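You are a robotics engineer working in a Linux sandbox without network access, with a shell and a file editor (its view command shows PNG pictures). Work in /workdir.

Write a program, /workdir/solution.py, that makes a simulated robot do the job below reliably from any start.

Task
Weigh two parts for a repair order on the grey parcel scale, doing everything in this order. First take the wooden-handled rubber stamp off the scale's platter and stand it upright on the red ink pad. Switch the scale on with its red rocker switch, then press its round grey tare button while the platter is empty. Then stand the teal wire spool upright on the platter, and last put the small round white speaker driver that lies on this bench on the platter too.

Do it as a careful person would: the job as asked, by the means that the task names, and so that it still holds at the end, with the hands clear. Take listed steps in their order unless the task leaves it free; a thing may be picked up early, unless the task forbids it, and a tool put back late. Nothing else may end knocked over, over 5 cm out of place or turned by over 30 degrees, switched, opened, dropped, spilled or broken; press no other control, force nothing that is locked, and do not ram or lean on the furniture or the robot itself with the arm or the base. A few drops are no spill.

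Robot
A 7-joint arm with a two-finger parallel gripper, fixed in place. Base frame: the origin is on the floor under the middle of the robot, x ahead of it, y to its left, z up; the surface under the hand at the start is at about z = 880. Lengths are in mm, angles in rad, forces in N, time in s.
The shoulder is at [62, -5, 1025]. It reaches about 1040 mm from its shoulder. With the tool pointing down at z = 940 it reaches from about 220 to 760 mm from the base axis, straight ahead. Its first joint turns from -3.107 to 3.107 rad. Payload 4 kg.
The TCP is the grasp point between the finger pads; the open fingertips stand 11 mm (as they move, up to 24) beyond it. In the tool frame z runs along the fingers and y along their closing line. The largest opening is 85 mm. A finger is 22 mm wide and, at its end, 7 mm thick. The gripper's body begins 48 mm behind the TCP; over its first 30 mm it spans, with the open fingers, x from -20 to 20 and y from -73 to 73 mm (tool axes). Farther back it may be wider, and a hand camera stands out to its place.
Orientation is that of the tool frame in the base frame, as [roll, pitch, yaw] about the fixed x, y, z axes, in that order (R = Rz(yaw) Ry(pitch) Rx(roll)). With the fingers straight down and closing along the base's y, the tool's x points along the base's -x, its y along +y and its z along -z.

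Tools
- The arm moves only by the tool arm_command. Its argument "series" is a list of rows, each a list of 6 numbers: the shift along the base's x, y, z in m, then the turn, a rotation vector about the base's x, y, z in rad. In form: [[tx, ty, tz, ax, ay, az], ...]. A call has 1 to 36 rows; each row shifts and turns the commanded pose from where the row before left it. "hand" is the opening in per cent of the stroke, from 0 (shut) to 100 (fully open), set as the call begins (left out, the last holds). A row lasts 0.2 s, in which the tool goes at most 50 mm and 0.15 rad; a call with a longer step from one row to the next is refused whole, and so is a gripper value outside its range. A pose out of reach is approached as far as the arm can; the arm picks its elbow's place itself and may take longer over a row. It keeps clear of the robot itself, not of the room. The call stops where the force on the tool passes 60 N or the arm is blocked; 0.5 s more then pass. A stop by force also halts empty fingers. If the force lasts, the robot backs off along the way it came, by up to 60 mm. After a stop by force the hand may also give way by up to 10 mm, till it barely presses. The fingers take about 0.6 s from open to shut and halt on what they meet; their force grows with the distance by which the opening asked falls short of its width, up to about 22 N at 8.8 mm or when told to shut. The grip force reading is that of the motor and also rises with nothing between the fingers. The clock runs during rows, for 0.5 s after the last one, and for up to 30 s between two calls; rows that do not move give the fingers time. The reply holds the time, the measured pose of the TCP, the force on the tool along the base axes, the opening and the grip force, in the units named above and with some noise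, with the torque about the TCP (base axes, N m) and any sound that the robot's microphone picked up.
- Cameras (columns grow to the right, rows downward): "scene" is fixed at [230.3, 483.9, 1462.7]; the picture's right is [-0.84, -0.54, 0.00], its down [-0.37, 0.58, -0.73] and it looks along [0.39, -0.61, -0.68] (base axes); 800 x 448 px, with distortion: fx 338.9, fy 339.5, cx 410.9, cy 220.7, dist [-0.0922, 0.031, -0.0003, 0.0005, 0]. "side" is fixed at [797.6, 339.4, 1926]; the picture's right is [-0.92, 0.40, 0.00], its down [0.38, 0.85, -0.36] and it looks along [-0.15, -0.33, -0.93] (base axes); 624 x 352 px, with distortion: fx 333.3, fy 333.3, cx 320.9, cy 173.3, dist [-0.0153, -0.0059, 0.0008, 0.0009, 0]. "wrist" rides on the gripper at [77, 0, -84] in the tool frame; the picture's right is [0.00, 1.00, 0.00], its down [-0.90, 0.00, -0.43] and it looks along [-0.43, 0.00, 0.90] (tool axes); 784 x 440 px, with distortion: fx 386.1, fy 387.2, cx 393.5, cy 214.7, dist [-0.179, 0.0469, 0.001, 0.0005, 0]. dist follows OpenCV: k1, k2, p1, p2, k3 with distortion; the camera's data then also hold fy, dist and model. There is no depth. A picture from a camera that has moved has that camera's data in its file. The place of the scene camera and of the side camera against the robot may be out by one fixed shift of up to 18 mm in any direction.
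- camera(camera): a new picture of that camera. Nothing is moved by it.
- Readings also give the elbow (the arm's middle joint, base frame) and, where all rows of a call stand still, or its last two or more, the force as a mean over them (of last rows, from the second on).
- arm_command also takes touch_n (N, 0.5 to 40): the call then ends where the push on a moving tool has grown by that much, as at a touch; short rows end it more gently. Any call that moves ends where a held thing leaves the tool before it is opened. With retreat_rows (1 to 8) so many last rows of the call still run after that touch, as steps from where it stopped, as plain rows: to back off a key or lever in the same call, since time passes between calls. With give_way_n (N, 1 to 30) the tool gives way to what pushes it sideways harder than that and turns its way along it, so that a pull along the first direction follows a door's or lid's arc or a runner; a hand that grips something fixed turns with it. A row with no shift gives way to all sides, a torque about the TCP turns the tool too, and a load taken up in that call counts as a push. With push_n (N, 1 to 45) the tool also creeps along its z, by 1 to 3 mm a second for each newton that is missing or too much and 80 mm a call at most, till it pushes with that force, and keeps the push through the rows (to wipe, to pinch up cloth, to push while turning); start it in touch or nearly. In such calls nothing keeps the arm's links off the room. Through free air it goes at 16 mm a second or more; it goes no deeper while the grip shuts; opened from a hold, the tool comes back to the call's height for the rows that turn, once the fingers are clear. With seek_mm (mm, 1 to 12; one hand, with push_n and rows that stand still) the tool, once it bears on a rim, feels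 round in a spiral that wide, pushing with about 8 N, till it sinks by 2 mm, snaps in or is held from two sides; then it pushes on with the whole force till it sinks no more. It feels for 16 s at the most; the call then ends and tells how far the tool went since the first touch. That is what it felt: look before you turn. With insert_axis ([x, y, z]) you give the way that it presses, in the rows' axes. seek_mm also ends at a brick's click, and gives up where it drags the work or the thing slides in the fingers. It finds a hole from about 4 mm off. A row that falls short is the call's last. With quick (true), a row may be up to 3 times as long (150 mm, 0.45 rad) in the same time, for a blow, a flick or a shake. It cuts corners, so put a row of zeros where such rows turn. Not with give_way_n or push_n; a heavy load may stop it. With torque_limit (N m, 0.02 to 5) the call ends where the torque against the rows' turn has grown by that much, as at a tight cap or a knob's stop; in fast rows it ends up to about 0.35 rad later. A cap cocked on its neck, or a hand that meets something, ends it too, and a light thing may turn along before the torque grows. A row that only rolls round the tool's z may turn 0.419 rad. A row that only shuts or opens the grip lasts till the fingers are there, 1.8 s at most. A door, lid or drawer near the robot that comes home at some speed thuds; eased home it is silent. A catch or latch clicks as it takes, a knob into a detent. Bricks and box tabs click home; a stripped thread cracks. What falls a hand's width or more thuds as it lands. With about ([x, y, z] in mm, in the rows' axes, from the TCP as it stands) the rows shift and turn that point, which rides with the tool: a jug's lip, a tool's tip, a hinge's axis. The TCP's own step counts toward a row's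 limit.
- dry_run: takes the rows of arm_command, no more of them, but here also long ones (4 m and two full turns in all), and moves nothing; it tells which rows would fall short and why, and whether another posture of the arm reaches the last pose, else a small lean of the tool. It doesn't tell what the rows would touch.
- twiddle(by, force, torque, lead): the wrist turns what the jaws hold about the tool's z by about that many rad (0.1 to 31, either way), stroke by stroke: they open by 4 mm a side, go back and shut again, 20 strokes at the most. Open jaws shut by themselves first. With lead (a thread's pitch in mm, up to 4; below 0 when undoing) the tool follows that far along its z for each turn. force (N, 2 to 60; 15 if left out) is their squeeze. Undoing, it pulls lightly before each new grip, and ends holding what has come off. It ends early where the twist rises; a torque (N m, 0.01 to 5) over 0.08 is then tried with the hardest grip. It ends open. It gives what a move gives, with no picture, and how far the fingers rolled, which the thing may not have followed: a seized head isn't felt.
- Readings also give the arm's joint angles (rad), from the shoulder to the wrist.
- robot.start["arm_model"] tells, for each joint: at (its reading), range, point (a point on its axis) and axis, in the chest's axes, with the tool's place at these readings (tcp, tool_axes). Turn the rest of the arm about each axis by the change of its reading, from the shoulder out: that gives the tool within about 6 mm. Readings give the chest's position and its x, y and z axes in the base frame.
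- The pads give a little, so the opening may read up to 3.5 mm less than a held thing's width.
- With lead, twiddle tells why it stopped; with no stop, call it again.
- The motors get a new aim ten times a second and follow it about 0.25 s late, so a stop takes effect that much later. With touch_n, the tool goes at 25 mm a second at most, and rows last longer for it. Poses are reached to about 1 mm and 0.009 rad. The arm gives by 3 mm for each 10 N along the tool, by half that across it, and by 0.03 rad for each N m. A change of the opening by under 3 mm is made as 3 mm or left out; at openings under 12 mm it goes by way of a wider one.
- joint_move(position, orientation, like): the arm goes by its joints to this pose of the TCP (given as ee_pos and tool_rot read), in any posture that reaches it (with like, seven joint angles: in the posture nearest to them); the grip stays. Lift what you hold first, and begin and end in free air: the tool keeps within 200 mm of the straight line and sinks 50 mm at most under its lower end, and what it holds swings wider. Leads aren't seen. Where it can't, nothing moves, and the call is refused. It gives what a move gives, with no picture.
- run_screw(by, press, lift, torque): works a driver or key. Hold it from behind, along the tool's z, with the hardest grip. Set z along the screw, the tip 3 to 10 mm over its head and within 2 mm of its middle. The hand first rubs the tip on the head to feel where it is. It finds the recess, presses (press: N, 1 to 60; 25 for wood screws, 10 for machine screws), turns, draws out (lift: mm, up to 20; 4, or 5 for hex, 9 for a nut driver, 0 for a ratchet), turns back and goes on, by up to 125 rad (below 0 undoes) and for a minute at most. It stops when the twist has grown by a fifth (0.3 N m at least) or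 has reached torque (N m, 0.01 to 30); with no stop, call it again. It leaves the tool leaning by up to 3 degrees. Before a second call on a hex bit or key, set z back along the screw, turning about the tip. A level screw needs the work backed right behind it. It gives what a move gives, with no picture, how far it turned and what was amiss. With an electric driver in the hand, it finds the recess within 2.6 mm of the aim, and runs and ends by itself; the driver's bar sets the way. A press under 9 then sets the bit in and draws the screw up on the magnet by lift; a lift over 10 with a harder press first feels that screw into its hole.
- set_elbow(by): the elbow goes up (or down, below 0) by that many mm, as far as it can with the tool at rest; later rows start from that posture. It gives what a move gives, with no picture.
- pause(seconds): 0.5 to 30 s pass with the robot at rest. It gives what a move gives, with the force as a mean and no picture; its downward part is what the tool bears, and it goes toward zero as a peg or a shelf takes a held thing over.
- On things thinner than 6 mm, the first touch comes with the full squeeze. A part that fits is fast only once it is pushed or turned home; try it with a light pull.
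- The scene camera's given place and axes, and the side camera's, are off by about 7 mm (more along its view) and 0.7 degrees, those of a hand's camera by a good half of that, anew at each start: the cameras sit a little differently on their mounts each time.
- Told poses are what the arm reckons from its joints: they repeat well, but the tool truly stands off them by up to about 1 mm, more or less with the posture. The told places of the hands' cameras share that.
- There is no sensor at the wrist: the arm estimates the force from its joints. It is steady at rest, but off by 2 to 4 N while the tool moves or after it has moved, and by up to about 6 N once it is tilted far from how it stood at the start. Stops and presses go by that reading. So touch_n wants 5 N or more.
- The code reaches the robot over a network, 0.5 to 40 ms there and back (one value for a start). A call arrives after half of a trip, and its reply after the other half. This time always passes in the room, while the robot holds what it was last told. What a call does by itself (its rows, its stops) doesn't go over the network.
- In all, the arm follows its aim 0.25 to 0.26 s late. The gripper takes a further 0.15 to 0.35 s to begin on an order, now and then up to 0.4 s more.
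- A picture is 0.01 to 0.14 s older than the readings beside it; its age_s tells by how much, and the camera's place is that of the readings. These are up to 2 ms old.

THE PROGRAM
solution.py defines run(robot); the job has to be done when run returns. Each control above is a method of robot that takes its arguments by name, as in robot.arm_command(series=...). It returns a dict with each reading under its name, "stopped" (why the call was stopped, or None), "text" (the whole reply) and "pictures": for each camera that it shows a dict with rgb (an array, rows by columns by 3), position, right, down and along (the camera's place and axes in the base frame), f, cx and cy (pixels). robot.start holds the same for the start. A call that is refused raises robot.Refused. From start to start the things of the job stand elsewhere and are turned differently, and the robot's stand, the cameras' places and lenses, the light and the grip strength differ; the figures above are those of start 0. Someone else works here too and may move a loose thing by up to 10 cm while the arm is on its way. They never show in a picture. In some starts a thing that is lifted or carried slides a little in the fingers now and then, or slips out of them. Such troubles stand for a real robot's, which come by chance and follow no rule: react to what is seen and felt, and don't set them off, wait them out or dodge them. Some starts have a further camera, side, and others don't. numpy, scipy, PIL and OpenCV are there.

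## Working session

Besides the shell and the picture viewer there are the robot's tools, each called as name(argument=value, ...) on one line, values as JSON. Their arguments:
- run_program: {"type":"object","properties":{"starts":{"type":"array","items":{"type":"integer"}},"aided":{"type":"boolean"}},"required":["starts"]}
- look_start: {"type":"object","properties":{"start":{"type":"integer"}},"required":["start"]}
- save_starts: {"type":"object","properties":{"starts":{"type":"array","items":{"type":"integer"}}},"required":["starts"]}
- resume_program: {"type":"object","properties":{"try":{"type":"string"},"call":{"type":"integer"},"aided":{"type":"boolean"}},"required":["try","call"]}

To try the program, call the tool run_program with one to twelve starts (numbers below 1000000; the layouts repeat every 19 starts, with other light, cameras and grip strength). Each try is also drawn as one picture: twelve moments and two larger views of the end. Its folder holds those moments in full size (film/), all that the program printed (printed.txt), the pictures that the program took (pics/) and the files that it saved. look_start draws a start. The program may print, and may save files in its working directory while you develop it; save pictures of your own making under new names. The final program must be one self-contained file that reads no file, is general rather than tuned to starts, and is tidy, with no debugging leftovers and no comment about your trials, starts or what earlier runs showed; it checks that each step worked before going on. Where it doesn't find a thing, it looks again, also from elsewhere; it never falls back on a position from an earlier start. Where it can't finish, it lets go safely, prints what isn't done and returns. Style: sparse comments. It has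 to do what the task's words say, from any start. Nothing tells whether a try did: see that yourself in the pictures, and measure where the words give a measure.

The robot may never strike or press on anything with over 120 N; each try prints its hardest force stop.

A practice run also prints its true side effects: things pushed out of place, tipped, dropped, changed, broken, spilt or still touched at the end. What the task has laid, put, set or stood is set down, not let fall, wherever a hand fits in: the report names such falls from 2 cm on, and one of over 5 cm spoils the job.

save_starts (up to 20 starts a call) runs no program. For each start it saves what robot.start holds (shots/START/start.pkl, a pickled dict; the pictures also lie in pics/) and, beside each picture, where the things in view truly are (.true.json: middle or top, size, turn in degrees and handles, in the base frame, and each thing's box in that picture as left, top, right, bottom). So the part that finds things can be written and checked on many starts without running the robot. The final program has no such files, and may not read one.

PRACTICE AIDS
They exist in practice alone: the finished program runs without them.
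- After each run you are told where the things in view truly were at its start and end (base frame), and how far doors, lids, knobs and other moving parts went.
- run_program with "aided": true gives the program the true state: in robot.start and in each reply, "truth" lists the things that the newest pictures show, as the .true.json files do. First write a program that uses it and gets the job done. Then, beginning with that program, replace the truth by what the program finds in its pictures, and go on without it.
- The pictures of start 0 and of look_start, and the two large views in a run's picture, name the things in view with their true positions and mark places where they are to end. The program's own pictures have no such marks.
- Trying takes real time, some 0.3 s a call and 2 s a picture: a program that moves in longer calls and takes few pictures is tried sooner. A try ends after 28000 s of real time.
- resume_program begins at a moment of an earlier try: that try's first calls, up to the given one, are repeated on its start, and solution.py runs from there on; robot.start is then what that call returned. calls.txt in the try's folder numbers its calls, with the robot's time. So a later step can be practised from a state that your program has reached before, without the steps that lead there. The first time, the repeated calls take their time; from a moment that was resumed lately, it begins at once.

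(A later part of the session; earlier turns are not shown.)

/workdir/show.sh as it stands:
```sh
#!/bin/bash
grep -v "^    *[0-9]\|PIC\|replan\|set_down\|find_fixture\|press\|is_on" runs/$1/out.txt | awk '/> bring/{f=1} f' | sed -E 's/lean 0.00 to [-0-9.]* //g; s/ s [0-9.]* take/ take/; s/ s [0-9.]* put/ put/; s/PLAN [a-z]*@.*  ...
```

run_program(starts=[5,6,7,8], aided=true)

```text
start 5: the program ran to its end; ended at 517 s after 237 calls; force stops 0; side effects: none; picture: runs/013_start5/film.png
truly, at the start (base frame, mm): rubber stamp middle [780.0, -258.0, 969.0], turned 70.0 degrees; ink pad top [681.0, 56.0, 894.0], turned 122.0 degrees; parcel scale power switch middle [513.0, -338.0, 926.0], turned to -7.0 degrees (shut -7.0, open 7.0); parcel scale tare button middle [520.0, -268.0, 928.0], slid to -0.0 (shut 0.0, open 4.0); teal wire spool middle [533.0, 355.0, 907.0], turned 65.0 degrees; parcel scale platter top [685.0, -238.0, 930.0], turned -90.0 degrees; small 4 ohm driver middle [633.0, 420.0, 897.0], turned -75.0 degrees; open gift carton left flap middle [620.0, -404.0, 1022.0], turned to 125.0 degrees (shut 0.0, open 150.0)
truly, at the end (base frame, mm): rubber stamp middle [684.0, 60.0, 933.0], turned 122.0 degrees; ink pad top [680.0, 57.0, 894.0], turned 122.0 degrees; parcel scale power switch middle [513.0, -338.0, 926.0], turned to 7.0 degrees (shut -7.0, open 7.0); parcel scale tare button middle [520.0, -268.0, 928.0], slid to -0.0 (shut 0.0, open 4.0); teal wire spool middle [665.0, -287.0, 957.0], turned 146.0 degrees; parcel scale platter top [685.0, -238.0, 930.0], turned -90.0 degrees; small 4 ohm driver middle [666.0, -183.0, 947.0], turned 175.0 degrees; blister sealer lever middle [821.0, 224.0,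 1196.0], turned to -0.0 degrees (shut 0.0, open 75.0); ink pad middle [650.0, 38.0, 888.0], turned 122.0 degrees; blister sealer ram middle [830.0, 280.0, 1028.0], slid to -0.0 (shut 0.0, open 52.0)
truly, parts that move: parcel scale power switch turns from -7 (shut) to 7 (open) degrees: -7 at the start, -7 to 7 on the way, 7 at the end; parcel scale tare button slides from 0 (shut) to 4 (open) mm: -0 at the start, -0 to 3.3 on the way, -0 at the end; open gift carton left flap turns from 0 (shut) to 150 (open) degrees: 125 at the start, 125 to 125 on the way, 125 at the end; blister sealer lever turns from 0 (shut) to 75 (open) degrees: -0 at the start, -0 to -0 on the way, -0 at the end; blister sealer ram slides from 0 (shut) to 52 (open) mm: -0 at the start, -0 to -0 on the way, -0 at the end; open gift carton right flap turns from 0 (shut) to 150 (open) degrees: 125 at the start, 125 to 125 on the way, 125 at the end; open shipping carton left flap turns from 0 (shut) to 150 (open) degrees: 125.1 at the start, 125.1 to 125.1 on the way, 125.1 at the end; first row first extras drawer slides from 0 (shut) to 120 (open) mm: 0 at the start, 0 to 0 on the way, 0 at the end

start 6: the program ran to its end; ended at 114 s after 52 calls; force stops 0; side effects: stamp tipped; stamp was dropped, not set down; rubber stamp was let fall 9 cm into its place; picture: runs/013_start6/film.png
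truly, at the start (base frame, mm): rubber stamp middle [701.0, -183.0, 969.0], turned 157.0 degrees; ink pad top [425.0, 150.0, 894.0], turned -68.0 degrees; parcel scale power switch middle [536.0, -220.0, 926.0], turned to -7.0 degrees (shut -7.0, open 7.0); parcel scale tare button middle [543.0, -150.0, 928.0], slid to -0.0 (shut 0.0, open 4.0); teal wire spool middle [411.0, 299.0, 907.0], turned 85.0 degrees; parcel scale platter top [708.0, -120.0, 930.0], turned -90.0 degrees; small 4 ohm driver middle [612.0, 247.0, 897.0], turned -13.0 degrees; ink pad middle [459.0, 163.0, 888.0], turned -68.0 degrees; blister sealer lever middle [771.0, 224.0, 1196.0], turned to -0.0 degrees (shut 0.0, open 75.0); spike blister pack middle [450.0, 520.0, 888.0], turned -96.0 degrees; blister sealer ram middle [780.0, 280.0, 1028.0], slid to -0.0 (shut 0.0, open 52.0); blister sealer power switch middle [750.0, 365.0, 926.0], turned to -7.0 degrees (shut -7.0, open 7.0)
truly, at the end (base frame, mm): rubber stamp middle [527.0, -145.0, 936.0], turned -167.0 degrees; ink pad top [425.0, 150.0, 894.0], turned -68.0 degrees; parcel scale power switch middle [536.0, -220.0, 926.0], turned to -7.0 degrees (shut -7.0, open 7.0); parcel scale tare button middle [543.0, -150.0, 928.0], slid to -0.0 (shut 0.0, open 4.0); teal wire spool middle [411.0, 299.0, 907.0], turned 85.0 degrees; parcel scale platter top [708.0, -120.0, 930.0], turned -90.0 degrees; small 4 ohm driver middle [612.0, 247.0, 897.0], turned -13.0 degrees; blister sealer lever middle [771.0, 224.0, 1196.0], turned to -0.0 degrees (shut 0.0, open 75.0); ink pad middle [459.0, 163.0, 888.0], turned -68.0 degrees; blister sealer ram middle [780.0, 280.0, 1028.0], slid to -0.0 (shut 0.0, open 52.0)
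truly, parts that move: parcel scale power switch turns from -7 (shut) to 7 (open) degrees: -7 at the start, -7 to -7 on the way, -7 at the end; parcel scale tare button slides from 0 (shut) to 4 (open) mm: -0 at the start, -0 to -0 on the way, -0 at the end; blister sealer lever turns from 0 (shut) to 75 (open) degrees: -0 at the start, -0 to -0 on the way, -0 at the end; blister sealer ram slides from 0 (shut) to 52 (open) mm: -0 at the start, -0 to -0 on the way, -0 at the end; blister sealer power switch turns from -7 (shut) to 7 (open) degrees: -7 at the start, -7 to -7 on the way, -7 at the end; open gift carton left flap turns from 0 (shut) to 150 (open) degrees: 125 at the start, 125 to 125 on the way, 125 at the end; open gift carton right flap turns from 0 (shut) to 150 (open) degrees: 125 at the start, 125 to 125 on the way, 125 at the end; first row first extras drawer slides from 0 (shut) to 120 (open) mm: 0 at the start, 0 to 0 on the way, 0 at the end
Stopped because the arm has no way to move the stamp. Not done: stand the stamp on the ink pad; switch the scale on; tare the scale; stand the spool on the platter; put the driver on the platter; check the result.

start 7: the program ran to its end; ended at 348 s after 179 calls; force stops 0; side effects: none; picture: runs/013_start7/film.png
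truly, at the start (base frame, mm): rubber stamp middle [641.0, -172.0, 969.0], turned -108.0 degrees; ink pad top [442.0, 244.0, 894.0], turned 20.0 degrees; parcel scale power switch middle [513.0, -270.0, 926.0], turned to -7.0 degrees (shut -7.0, open 7.0); parcel scale tare button middle [520.0, -200.0, 928.0], slid to -0.0 (shut 0.0, open 4.0); teal wire spool middle [634.0, 360.0, 907.0], turned -121.0 degrees; parcel scale platter top [685.0, -170.0, 930.0], turned -90.0 degrees; small 4 ohm driver middle [661.0, 172.0, 897.0], turned -169.0 degrees; open gift carton left flap middle [620.0, -354.0, 1022.0], turned to 125.0 degrees (shut 0.0, open 150.0); parcel scale middle [650.0, -170.0, 905.0], turned -90.0 degrees
truly, at the end (base frame, mm): rubber stamp middle [442.0, 243.0, 933.0], turned -160.0 degrees; ink pad top [442.0, 244.0, 894.0], turned 20.0 degrees; parcel scale power switch middle [513.0, -270.0, 926.0], turned to 7.0 degrees (shut -7.0, open 7.0); parcel scale tare button middle [520.0, -200.0, 928.0], slid to -0.0 (shut 0.0, open 4.0); teal wire spool middle [665.0, -220.0, 957.0], turned -92.0 degrees; parcel scale platter top [685.0, -170.0, 930.0], turned -90.0 degrees; small 4 ohm driver middle [666.0, -115.0, 947.0], turned -153.0 degrees; blister sealer lever middle [821.0, 274.0, 1196.0], turned to -0.0 degrees (shut 0.0, open 75.0); ink pad middle [430.0, 278.0, 888.0], turned 20.0 degrees
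truly, parts that move: parcel scale power switch turns from -7 (shut) to 7 (open) degrees: -7 at the start, -7 to 7 on the way, 7 at the end; parcel scale tare button slides from 0 (shut) to 4 (open) mm: -0 at the start, -0 to 3.3 on the way, -0 at the end; open gift carton left flap turns from 0 (shut) to 150 (open) degrees: 125 at the start, 125 to 125 on the way, 125 at the end; blister sealer lever turns from 0 (shut) to 75 (open) degrees: -0 at the start, -0 to -0 on the way, -0 at the end; blister sealer ram slides from 0 (shut) to 52 (open) mm: -0 at the start, -0 to -0 on the way, -0 at the end; open gift carton right flap turns from 0 (shut) to 150 (open) degrees: 125 at the start, 125 to 125 on the way, 125 at the end; blister sealer power switch turns from -7 (shut) to 7 (open) degrees: -7 at the start, -7 to -7 on the way, -7 at the end; cards drawer slides from 0 (shut) to 384 (open) mm: 0 at the start, 0 to 0 on the way, 0 at the end

start 8: the program ran to its end; ended at 183 s after 89 calls; force stops 0; side effects: stamp tipped; stamp was dropped, not set down; rubber stamp was let fall 7 cm into its place; picture: runs/013_start8/film.png
truly, at the start (base frame, mm): rubber stamp middle [524.0, -55.0, 969.0], turned -128.0 degrees; ink pad top [427.0, 262.0, 894.0], turned 4.0 degrees; parcel scale power switch middle [399.0, -170.0, 926.0], turned to -7.0 degrees (shut -7.0, open 7.0); parcel scale tare button middle [406.0, -100.0, 928.0], slid to -0.0 (shut 0.0, open 4.0); teal wire spool middle [493.0, 432.0, 907.0], turned -157.0 degrees; parcel scale platter top [571.0, -70.0, 930.0], turned -90.0 degrees; small 4 ohm driver middle [564.0, 204.0, 897.0], turned -61.0 degrees; parcel scale middle [536.0, -70.0, 905.0], turned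 -90.0 degrees; open gift carton left flap middle [570.0, -354.0, 1022.0], turned to 125.0 degrees (shut 0.0, open 150.0); ink pad middle [425.0, 298.0, 888.0], turned 4.0 degrees
truly, at the end (base frame, mm): rubber stamp middle [541.0, -8.0, 946.0], turned -152.0 degrees; ink pad top [427.0, 262.0, 894.0], turned 4.0 degrees; parcel scale power switch middle [399.0, -170.0, 926.0], turned to -7.0 degrees (shut -7.0, open 7.0); parcel scale tare button middle [406.0, -100.0, 928.0], slid to -0.0 (shut 0.0, open 4.0); teal wire spool middle [493.0, 432.0, 907.0], turned -157.0 degrees; parcel scale platter top [571.0, -70.0, 930.0], turned -90.0 degrees; small 4 ohm driver middle [564.0, 204.0, 897.0], turned -61.0 degrees; blister sealer lever middle [771.0, 274.0, 1196.0], turned to -0.0 degrees (shut 0.0, open 75.0); ink pad middle [425.0, 298.0, 888.0], turned 4.0 degrees; parcel scale middle [536.0, -70.0, 905.0], turned -90.0 degrees; blister sealer ram middle [780.0, 330.0, 1028.0], slid to -0.0 (shut 0.0, open 52.0)
truly, parts that move: parcel scale power switch turns from -7 (shut) to 7 (open) degrees: -7 at the start, -7 to -7 on the way, -7 at the end; parcel scale tare button slides from 0 (shut) to 4 (open) mm: -0 at the start, -0 to -0 on the way, -0 at the end; open gift carton left flap turns from 0 (shut) to 150 (open) degrees: 125 at the start, 125 to 125 on the way, 125 at the end; blister sealer lever turns from 0 (shut) to 75 (open) degrees: -0 at the start, -0 to -0 on the way, -0 at the end; blister sealer ram slides from 0 (shut) to 52 (open) mm: -0 at the start, -0 to -0 on the way, -0 at the end; open gift carton right flap turns from 0 (shut) to 150 (open) degrees: 125 at the start, 125 to 125 on the way, 125 at the end; blister sealer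 power switch turns from -7 (shut) to 7 (open) degrees: -7 at the start, -7 to -7 on the way, -7 at the end
Stopped because the stamp could not be put in its place. Not done: stand the stamp on the ink pad; switch the scale on; tare the scale; stand the spool on the platter; put the driver on the platter; check the result.
```

```bash
cd /workdir && for r in 6 8; do echo == $r; ./show.sh 013_start$r 170 | head -24; done; for r in 5 7; do echo == $r; ./show.sh 013_start$r 170 | grep -v "track"; done; grep -h " set " runs/013_start5/out.txt | cut -c1-130 | head -4;  grep -h -B1 " set " runs/013_start5/out.txt | cut -c1-130 | head -4
```

```text
== 6
> bring stamp
< plan stamp [0] = take [703 -181 991 0.35 0.25] -> stamp@[426 150 933] yaw 1.97 put [426 150 955 -0.4 0.25] (0.5s)
< track stamp@[702 -182 969] yaw 2.74 s 0.56
< track stamp@[702 -181 969] yaw 2.74 s 0.56
DROPPED stamp [583 -147 1029 1.13 -1.07]
  TRUE 14 rubber stamp [527 -145 936] tilt 89
< seek stamp@[529 -145 935] lean 1.57 to 1.79 yaw -2.92 s 0.53
< seek stamp@[528 -145 935] lean 1.57 to 1.81 yaw -2.90 s 0.49
> withdraw
== 8
> bring stamp
< plan stamp [0] = take [526 -53 991 -0.86 0.25] -> stamp@[428 263 933] yaw -3.07 put [428 263 955 1.44 0.25] (0.5s)
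< track stamp@[526 -54 969] yaw 0.91 s 0.61
< track stamp@[525 -54 969] yaw 0.91 s 0.64
DROPPED stamp [520 -5.1 1027 -1.25 -0.79]
  TRUE 14 rubber stamp [541 -8.0 946] tilt 89
< seek stamp@[542 -5.1 945] lean 1.57 to -1.07 yaw 0.50 s 0.43
< plan stamp [0] = take [553 -24 959 -1.07 -0.4] -> stamp@[429 264 933] yaw -2.87 put [432 250 955 1.84 1.17] (3.0s)
< track stamp@[543 -8.4 945] lean 1.57 to -1.09 yaw 0.48 s 0.44
< track stamp@[547 -16 945] lean 1.57 to -1.07 yaw 0.50 s 0.41
< plan stamp [0] = take [557 -35 959 -1.07 -0.4] -> stamp@[429 264 933] yaw -2.87 put [432 250 955 1.84 1.17] (3.1s)
< track stamp@[543 -8.2 945] lean 1.57 to -1.07 yaw 0.50 s 0.43
< plan stamp [0] = take [554 -27 959 -1.07 -0.4] -> stamp@[429 264 933] yaw -2.87 put [432 250 955 1.84 1.17] (3.0s)
< track stamp@[542 -8.3 945] lean 1.57 to -1.09 yaw 0.48 s 0.44
< track stamp@[548 -16 945] lean 1.57 to -1.09 yaw 0.48 s 0.44
< plan stamp [0] = take [558 -35 959 -1.09 -0.4] -> stamp@[429 264 933] yaw -2.87 put [432 250 955 1.84 1.17] (3.1s)
< track stamp@[543 -7.8 945] lean 1.57 to -1.09 yaw 0.48 s 0.44
< plan stamp [0] = take [553 -27 959 -1.09 -0.5] -> stamp@[429 264 933] yaw -3.07 put [430 250 955 1.64 1.07] (2.9s)
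< track stamp@[547 -16 945] lean 1.57 to -1.09 yaw 0.48 s 0.41
< plan stamp [0] = take [557 -36 959 -1.09 -0.4] -> stamp@[429 264 933] yaw -2.87 put [432 250 955 1.84 1.17] (2.8s)
< track stamp@[543 -8.7 945] lean 1.57 to -1.09 yaw 0.48 s 0.44
< plan stamp [0] = take [554 -28 959 -1.09 -0.4] -> stamp@[429 264 933] yaw -2.87 put [432 250 955 1.84 1.17] (2.9s)
< track stamp@[542 -8.1 945] lean 1.57 to -1.07 yaw 0.50 s 0.43
< track stamp@[547 -16 945] lean 1.57 to -1.07 yaw 0.50 s 0.43
== 5
> bring stamp
< plan stamp [0] = take [780 -256 991 -0.59 0.45] -> stamp@[681 58 933] yaw 2.13 put [681 58 955 0.31 0.45] (0.4s)
DROPPED stamp [710 -69 1023 0.72 1.44]
  TRUE 14 rubber stamp [755 -6.0 896] tilt 89
< seek stamp@[755 -5.0 895] lean 1.57 to 1.23 yaw 2.80 s 0.46
< plan stamp [0] = take [762 15 909 -1.01 0.4] -> stamp@[620 -286 945] lean 1.57 to 2.67 yaw -2.04 put [600 -276 959 0.43 0.4] (0.8s)
< plan stamp [1] = take [762 15 909 2.13 -0.3] -> stamp@[620 -286 945] lean 1.57 to 2.67 yaw -2.04 put [600 -276 959 3.57 -0.3] (0.9s)
  TRUE 18 rubber stamp [757 -7.0 896] tilt 89
< plan stamp [1] = take [753 30 908 0.37 0.15] -> stamp@[620 -181 945] lean 1.57 to 2.83 yaw -1.88 put [599 -174 958 1.93 0.15] (0.7s)
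< plan stamp [1] = take [764 14 909 2.13 -0.3] -> stamp@[620 -286 945] lean 1.57 to 2.67 yaw -2.04 put [600 -276 959 3.57 -0.3] (0.8s)
< plan stamp [1] = take [753 30 908 0.37 0.15] -> stamp@[620 -181 945] lean 1.57 to 2.83 yaw -1.88 put [599 -174 958 1.93 0.15] (0.7s)
< plan stamp [1] = take [765 14 909 2.13 -0.3] -> stamp@[620 -286 945] lean 1.57 to 2.67 yaw -2.04 put [600 -276 959 3.57 -0.3] (0.8s)
< plan stamp [2] = take [763 13 908 0.33 0.15] -> stamp@[620 -181 945] lean 1.57 to 2.83 yaw -1.88 put [599 -174 958 1.93 0.15] (0.7s)
  TRUE 24 rubber stamp [758 -8.0 896] tilt 89
  TRUE 26 rubber stamp [618 -192 1009] tilt 89
  TRUE 27 rubber stamp [620 -191 946] tilt 89
< is_home stamp = False (0.0s)
< plan stamp [2] = take [599 -179 958 -0.5 0.7] -> stamp@[680 58 933] yaw 2.14 put [669 51 955 3.71 -0.87] (2.1s)
  TRUE 30 rubber stamp [681 58 997] tilt 1
  TRUE 31 rubber stamp [684 60 933] tilt 0
< is_home stamp = True (0.0s)
> bring spool
< plan spool [0] = take [532 357 925 0.65 0.25] -> spool@[665 -287 957] yaw -1.18 put [667 -288 975 5.75 0.25] (0.8s)
  TRUE 36 teal wire spool [549 302 907] tilt 0
< plan spool [0] = take [549 303 925 0.68 0.25] -> spool@[665 -287 957] yaw -1.18 put [667 -288 975 5.78 0.25] (0.9s)
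DROPPED spool [568 275 984 -0.1 1.16]
  TRUE 39 teal wire spool [551 284 910] tilt 90
< seek spool@[549 285 909] lean 1.57 to 2.93 yaw 2.93 s 0.57
< plan spool [0] = take [527 289 905 2.93 -0.55] -> spool@[665 -287 957] yaw -1.39 put [666 -290 980 4.89 1.02] (8.4s)
< seek spool@[549 285 909] lean 1.57 to 2.90 yaw 2.90 s 0.54
  TRUE 46 teal wire spool [665 -288 1021] tilt 1
  TRUE 47 teal wire spool [665 -287 957] tilt 0
< is_home spool = True (0.0s)
> bring driver
< plan driver [0] = take [633 423 908 0.64 0.25] -> driver@[665 -182 947] yaw -1.18 put [666 -182 958 5.74 0.25] (0.6s)
DROPPED driver [593 306 957 -0.12 1.16]
  TRUE 50 small 4 ohm driver [623 299 897] tilt 0
< seek driver@[621 299 897] yaw 0.00 s 0.63
< plan driver [0] = take [622 300 908 0.61 0.25] -> driver@[665 -182 947] yaw -1.18 put [666 -182 958 5.72 0.25] (0.6s)
  TRUE 54 small 4 ohm driver [627 295 897] tilt 0
< seek driver@[625 295 897] yaw 0.00 s 0.63
< plan driver [0] = take [626 296 908 0.61 0.25] -> driver@[665 -182 947] yaw -1.18 put [666 -182 958 5.71 0.25] (0.5s)
  TRUE 58 small 4 ohm driver [620 -155 987] tilt 0
  TRUE 59 small 4 ohm driver [666 -183 947] tilt 0
< is_home driver = True (0.0s)
> check_all
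< is_home stamp = True (0.0s)
< is_home spool = True (0.0s)
< is_home driver = True (0.0s)
> withdraw
== 7
> bring stamp
< plan stamp [0] = take [640 -171 991 -1.04 0.25] -> stamp@[442 243 933] yaw -2.79 put [442 243 955 1.21 0.25] (0.5s)
DROPPED stamp [616 -58 1023 -1.12 1.26]
  TRUE 14 rubber stamp [620 -102 969] tilt 0
< seek stamp@[619 -101 969] yaw 0.76 s 0.60
< plan stamp [0] = take [619 -101 991 0.45 0.25] -> stamp@[442 243 933] yaw 0.35 put [442 243 955 0.03 0.25] (0.5s)
  TRUE 18 rubber stamp [389 243 973] tilt 0
  TRUE 19 rubber stamp [442 243 933] tilt 0
< is_home stamp = True (0.0s)
> bring spool
< plan spool [0] = take [635 360 925 0.56 0.25] -> spool@[664 -219 957] yaw -0.79 put [666 -220 975 6.06 0.25] (0.8s)
  TRUE 24 teal wire spool [561 362 907] tilt 0
< plan spool [0] = take [575 362 925 0.49 0.25] -> spool@[664 -219 957] yaw -0.79 put [666 -220 975 5.99 0.25] (0.7s)
  TRUE 25 teal wire spool [537 362 907] tilt 0
< plan spool [0] = take [538 363 925 0.77 0.25] -> spool@[664 -219 957] yaw -1.18 put [666 -220 975 5.88 0.25] (0.7s)
DROPPED spool [621 -183 1017 -1.06 1.21]
  TRUE 28 teal wire spool [601 -178 960] tilt 90
< seek spool@[600 -177 959] lean 1.57 to 2.09 yaw 2.09 s 0.51
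< plan spool [0] = take [589 -159 956 -1.05 0.85] -> spool@[664 -219 957] yaw -1.44 put [665 -222 979 1.7 -0.72] (6.9s)
  TRUE 34 teal wire spool [665 -220 1021] tilt 0
  TRUE 35 teal wire spool [665 -220 957] tilt 0
< is_home spool = True (0.0s)
> bring driver
< plan driver [0] = take [663 169 908 0.27 0.25] -> driver@[664 -114 947] yaw -0.79 put [666 -115 958 5.77 0.25] (0.5s)
DROPPED driver [648 19 988 0.56 1.14]
  TRUE 38 small 4 ohm driver [669 44 897] tilt 0
< seek driver@[669 43 897] yaw 0.00 s 0.64
< plan driver [0] = take [670 42 908 -0.68 0.3] -> driver@[664 -114 947] yaw 0.00 put [666 -115 958 -0.68 0.3] (0.6s)
  TRUE 42 small 4 ohm driver [623 -80 988] tilt 0
  TRUE 43 small 4 ohm driver [666 -115 947] tilt 0
< is_home driver = True (0.0s)
> check_all
< is_home stamp = True (0.0s)
< is_home spool = True (0.0s)
< is_home driver = True (0.0s)
> withdraw
   391.1 set 0  [666.3, -291.1, 1046.0] q [0.1, 0.7, 0.4, 1.3, 0.9, 1.0, -1.7] w 59.6  
< replan = PLAN spool@[549.7, 285.2, 909.5] lean 1.57 to 2.93 yaw 2.93 s 0.57 take [527.32, 290.06, 905.76, 2.93, -0.55] -> spool@
   391.1 set 0  [666.3, -291.1, 1046.0] q [0.1, 0.7, 0.4, 1.3, 0.9, 1.0, -1.7] w 59.6  
```

```bash
cd /workdir; wc -l src/*.py; cat src/a_head.py src/b_view.py src/c_shapes.py
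```

```text
   65 src/a_head.py
  146 src/b_view.py
   67 src/c_shapes.py
  213 src/d_match.py
  219 src/e_arm.py
  100 src/f_scene.py
  155 src/g_plan.py
  317 src/h_job.py
   44 src/x2.py
   11 src/x3.py
   78 src/x_aided.py
   46 src/x_base.py
   32 src/x_drop.py
   20 src/x_exp.py
   51 src/x_log.py
 1564 total
"""Stand the stamp on the ink pad, switch on and tare the scale, then weigh the spool and the driver."""
import contextlib
import itertools
from typing import NamedTuple

import cv2
import numpy as np
from scipy import fft
from scipy.spatial.transform import Rotation

# Lengths are in mm, angles in rad.
BENCH = 880.0
PLATTER = BENCH + 50
INK = BENCH + 14
UP = np.array([0.0, 0.0, 1.0])
WORK_AREA = ((280, 980), (-680, 720))
WOOD = np.array([1.26, 1.0, 0.70])


class Trouble(Exception):
    """The job cannot go on."""


class NoWay(Trouble):
    """No grasp or route is clear."""


class Slipped(Trouble):
    """The held thing has left the fingers."""


def rot(vector):
    return cv2.Rodrigues(np.asarray(vector, float))[0]


def rz(angle):
    return rot([0, 0, angle])


def ry(angle):
    return rot([0, angle, 0])


def wrap(angle, period=2 * np.pi):
    return (angle + period / 2) % period - period / 2


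def at_height(xy, z):
    return np.array([xy[0], xy[1], z], float)


def facing(heading, tilt):
    """Tool with its camera side toward heading and its fingers leaning out that way by tilt."""
    return rz(heading) @ ry(-tilt) @ np.diag([1.0, -1.0, -1.0])


def tip_reach(width):
    """How far the fingertips stand beyond the TCP at this opening."""
    return 57 * np.sqrt(1 - (width / 114 - 0.094) ** 2) - 32.3


def box_corners(*spans):
    return np.array(list(itertools.product(*spans)), float)


# ---------------------------------------------------------------- pictures

class Optics:
    """What all pictures of the hand camera share: its offset on the mount and its colour balance."""

    def __init__(self):
        self.offset = np.zeros(6)
        self.gains = np.ones(3, np.float32)


class View:
    """One picture of the hand camera."""

    def __init__(self, picture, optics, tcp, tool, width):
        self.picture, self.optics = picture, optics
        self.told_axes = Rotation.from_matrix(
            np.column_stack([picture[k] for k in ("right", "down", "along")])).as_matrix()
        self.tcp, self.tool, self.width = tcp, tool, width
        self.refresh()

    def refresh(self):
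        self.position = np.asarray(self.picture["position"]) + self.told_axes @ self.optics.offset[:3]
        self.axes = self.told_axes @ rot(self.optics.offset[3:])
        rgb = (self.picture["rgb"].astype(np.float32) + 4) * self.optics.gains
        self.image = np.dstack([rgb, np.ones_like(rgb[..., 0])])
        half, tip = self.width / 2, tip_reach(self.width)
        parts = (box_corners((-12, 12), (half - 1, half + 9), (tip - 40, tip + 1)),
                 np.vstack([box_corners((-12, 12), (half, half + 16), (tip - 20,)),
                            box_corners((-15, 15), (half - 1, half + 24), (tip - 50,))]),
                 np.vstack([box_corners((-20, 20), (half - 3, half + 26), (tip - 46,)),
                            box_corners((-20, 20), (8, half / 3 + 58), (-62,))]))
        for part, side in itertools.product(parts, (1, -1)):
            self.hide(self.tcp + (part * [1, side, 1]) @ self.tool.T, 6 if self.optics.offset.any() else 17)

    def hide(self, points, margin):
        """Leave out the pixels that a convex body covers, and margin more."""
        pixels = self.project(points)[:, None] + box_corners((-margin, margin), (-margin, margin))
        outline = cv2.convexHull(pixels.reshape(-1, 2).astype(np.int32))
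        self.image[cv2.fillConvexPoly(np.zeros(self.image.shape[:2], np.uint8), outline, 1) > 0, 3] = 0

    def project(self, points):
        local = (np.asarray(points) - self.position) @ self.axes
        flat = local[..., :2] / np.maximum(local[..., 2:], 1.0)
        x, y = flat[..., 0], flat[..., 1]
        p = self.picture
        k1, k2, p1, p2 = p["dist"][:4]
        r2 = np.minimum(x * x + y * y, 3.0)
        gain = 1 + r2 * (k1 + k2 * r2)
        u = x * gain + 2 * p1 * x * y + p2 * (r2 + 2 * x * x)
        v = y * gain + 2 * p2 * x * y + p1 * (r2 + 2 * y * y)
        pixels = np.stack([p["f"] * u + p["cx"], p["fy"] * v + p["cy"]], -1)
        return np.where(local[..., 2:] > 1, np.clip(pixels, -4e3, 4e3), -4e3).astype(np.float32)

    def sample(self, points):
        """Colours at a 2-D array of points, and whether each is in plain view."""
        found = cv2.remap(self.image, self.project(points), None, cv2.INTER_LINEAR)
        return found[..., :-1], found[..., -1] > 0.99


def plane(x_span, y_span, z, step):
    x, y = np.meshgrid(np.arange(*x_span, step), np.arange(*y_span, step), indexing="ij")
    return np.dstack([x, y, np.full_like(x, z)])


def patch(centre, reach, step, yaw=0.0):
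    """A level square grid of points round centre."""
    span = (-reach, reach + step / 2)
    return plane(span, span, 0.0, step) @ rz(yaw).T + centre


def tones(rgb):
    """Log brightness, log red over green and log blue over green."""
    log = np.log(np.maximum(rgb, 1))
    return log.mean(-1), log[..., 0] - log[..., 1], log[..., 2] - log[..., 1]


def is_wood(rgb):
    _, red, blue = tones(rgb)
    return (abs(red - np.log(WOOD[0])) < 0.11) & (abs(blue - np.log(WOOD[2])) < 0.16) & (rgb[..., 1] > 45)


def blur(image, sigma):
    return cv2.GaussianBlur(image.astype(np.float32), (0, 0), sigma)


def balance_colours(views, optics):
    """Scale the channels so that the commonest warm colour, the bench top, has the tone WOOD."""
    grid = plane((420, 800), (-350, 500), BENCH, 4.0)
    colours = np.vstack([rgb[seen] for rgb, seen in (v.sample(grid) for v in views)])
    _, red, blue = tones(colours)
    warm = (red - blue > 0.3) & (red < 0.7) & (colours[:, 1] > 50)
    chroma = np.column_stack([red, blue])[warm]
    mode = np.median(chroma, axis=0)
    for _ in range(5):
        near = np.argsort(np.linalg.norm(chroma - mode, axis=1))[:len(chroma) // 2]
        mode = np.median(chroma[near], axis=0)
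    optics.gains *= (WOOD / np.exp([mode[0], 0, mode[1]])).astype(np.float32)
    for view in views:
        view.refresh()


def calibrate_mount(views, optics):
    """Find the camera's offset on its mount that makes the wood grain agree between the views."""
    prior = np.array([3.0, 3.0, 8.0, 0.006, 0.006, 0.006]) ** -2
    for step, rounds in ((4.0, 5), (2.0, 5), (1.4, 5)):
        grid = plane((330, 860), (-450, 560), BENCH, step)
        sums = np.zeros(grid.shape[:2] + (8,), np.float32)
        for _ in range(rounds):
            sums[:] = 0
            layers = []
            for view in views:
                rgb, seen = view.sample(grid)
                wood = (seen & is_wood(blur(rgb, 1.0))).astype(np.uint8)
                use = cv2.erode(wood, np.ones((7, 7), np.uint8)) > 0
                light = tones(rgb)[0] * wood
                grain = blur(light, 1.0) / (blur(wood, 1.0) + 1e-6) - blur(light, 3.0) / (blur(wood, 3.0) + 1e-6)
                slope = np.column_stack([g[use] for g in np.gradient(grain, step)])
                ray = grid[use] - view.position
                slope = np.column_stack([slope, -(slope * ray[:, :2]).sum(1) / ray[:, 2]])
                rows = np.column_stack([slope @ view.axes, np.cross(ray, slope) @ view.axes,
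                                        grain[use], np.ones(len(ray))])
                sums[use] += rows
                layers.append((use, rows))
            rows = np.vstack([(r - sums[use] / sums[use][:, 7:])[sums[use][:, 7] > 1.5] for use, r in layers])
            spread = 1.5 * np.median(abs(rows[:, 6]))
            weight = 1 / (spread ** 2 + (rows[:, 6] / 3) ** 2) / 30
            normal = rows[:, :7].T @ (rows[:, :7] * weight[:, None])
            optics.offset += np.linalg.solve(normal[:6, :6] + np.diag(prior), normal[:6, 6] - prior * optics.offset)
            for view in views:
                view.refresh()



def centre_on_fingers(views, optics):
    """Shift the camera sideways till the open fingers appear evenly on both sides of the TCP."""
    sideways = np.arange(-10, 10, 0.1)
    error = 0.0
    for side in (1, -1):
        strip = np.array([[(x, side * (views[0].width / 2 + y), 8) for y in sideways] for x in range(-6, 7)])
        light = np.median([view.sample(view.tcp + strip @ view.tool.T)[0] for view in views], axis=0)
        error += side * sideways[np.gradient(blur(light.mean((0, 2)), 4).ravel()).argmin()] / 2
    optics.offset[0] -= error
    for view in views:
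        view.refresh()


# ---------------------------------------------------------------- what the things look like

def rings(*profile, at=(0, 0)):
    """Points of a round part from pairs of radius and height."""
    angles = np.linspace(0, 2 * np.pi, 32, endpoint=False)
    return np.vstack([np.column_stack([at[0] + r * np.cos(angles), at[1] + r * np.sin(angles), 0 * angles + z])
                      for r, z in profile])


def block(x_span, y_span, z_span, bevel):
    """Points of a box with bevelled edges."""
    spans = np.array([x_span, y_span, z_span], float)
    return np.vstack([box_corners(*(spans + bevel * np.outer(1 - axis, [1, -1]))) for axis in np.eye(3)])


class Shape:
    """Convex parts, each with its material, listed from the bottom up."""

    def __init__(self, name, parts, period=2 * np.pi, tipped=()):
        self.name, self.period, self.tipped = name, period, tipped
        self.materials = [material for material, _ in parts]
        self.points = np.vstack([points for _, points in parts])
        self.splits = np.cumsum([len(points) for _, points in parts])[:-1]
        self.middle = (self.points.min(0) + self.points.max(0)) / 2
        self.radius = np.linalg.norm(self.points - self.middle, axis=1).max()


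STAMP = Shape("stamp", [
    ("red", box_corners((-27, 27), (-12, 12), (0, 2))), ("ochre", block((-30, 30), (-14, 14), (2, 18), 2)),
    ("ochre", rings((7.5, 18), (7.5, 40))),
    ("ochre", rings((7.5, 40), (13.5, 52), (15.5, 58), (15.5, 64), (12, 72), (6, 78)))],
    np.pi, [rot([np.pi / 2, 0, 0]), ry(np.pi / 2), ry(1.88)])
SPOOL = Shape("spool", [
    ("dark", rings((7, 0))), ("dark", rings((29.5, 0), (29.5, 4))), ("teal", rings((24.5, 4), (24.5, 51))),
    ("dark", rings((29.5, 51), (29.5, 55))), ("dark", rings((7, 55)))],
    0, [ry(np.pi / 2)])
DRIVER = Shape("driver", [
    ("pale", rings((17.5, 0), (17.5, 14))), ("dark", rings((15, 14), (30, 30))), ("dark", rings((36, 31.5))),
    ("pale", rings((36, 31.5), (36, 34.5))), ("pale", rings((30.5, 34.5)))],
    0, [ry(1.03), ry(3.13)])
PAD = Shape("ink pad", [
    ("dark", box_corners((-54, 54), (32, 108), (0, 9))), ("red", box_corners((-50, 50), (-33, 33), (14,)))])
SCALE = Shape("scale", [
    ("dark", box_corners((-204, -130), (-139, 139), (0, 37))), ("dark", box_corners((-181.5, -158), (19, 98), (43,))),
    ("pale", rings((12, 43), at=(-165, -30))), ("red", box_corners((-190, -154), (-111.5, -88.5), (48,))),
    ("pale", box_corners((-134.5, 134.5), (-139.5, 139.5), (46, 50)))])
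SEALER = Shape("sealer", [
    ("pale", block((-56, 220), (-195, 25), (0, 41), 5)), ("red", box_corners((-17, 17), (-11, 11), (49,)))])
PRINTER = Shape("printer", [
    ("dark", block((-48, 168), (-43, 127), (0, 142), 8)), ("red", box_corners((-17, 17), (-11, 11), (149,))),
    ("pale", rings((12, 146), at=(0, 85)))])
CARTON = Shape("carton", [("ochre", box_corners((-73, 73), (-73, 73), (0, 110)))] + [
    ("ochre", np.vstack([box_corners((-74, 74), (73 * side,), (110,)), box_corners((-74, 74), (116 * side,), (173,))]))
    for side in (1, -1)], np.pi)
LOOSE = (PAD, STAMP, SPOOL, DRIVER)
ROCKER, TARE, DISPLAY = (-184, -100, 50), (-165, -30, 51), (-170, 58, 43)

# What the arm keeps clear of, as spans of x, y and z in each shape's frame.
BULK = {
    SCALE: [((-205, 135), (-140, 140), (0, 50))],
    PAD: [((-55, 55), (-36, 108), (0, 16))],
    SEALER: [((-58, 222), (-197, 27), (0, 50)), ((-5, 210), (-120, -50), (50, 295)),
             ((-15, 75), (-140, -30), (50, 125)), ((-30, 80), (-160, -122), (190, 415))],
    PRINTER: [((-50, 190), (-45, 130), (0, 155)), ((-115, -40), (-25, 110), (0, 40))],
    CARTON: [((-78, 78), (-78, 78), (0, 120)), ((-78, 78), (-120, 120), (120, 176))]}
```

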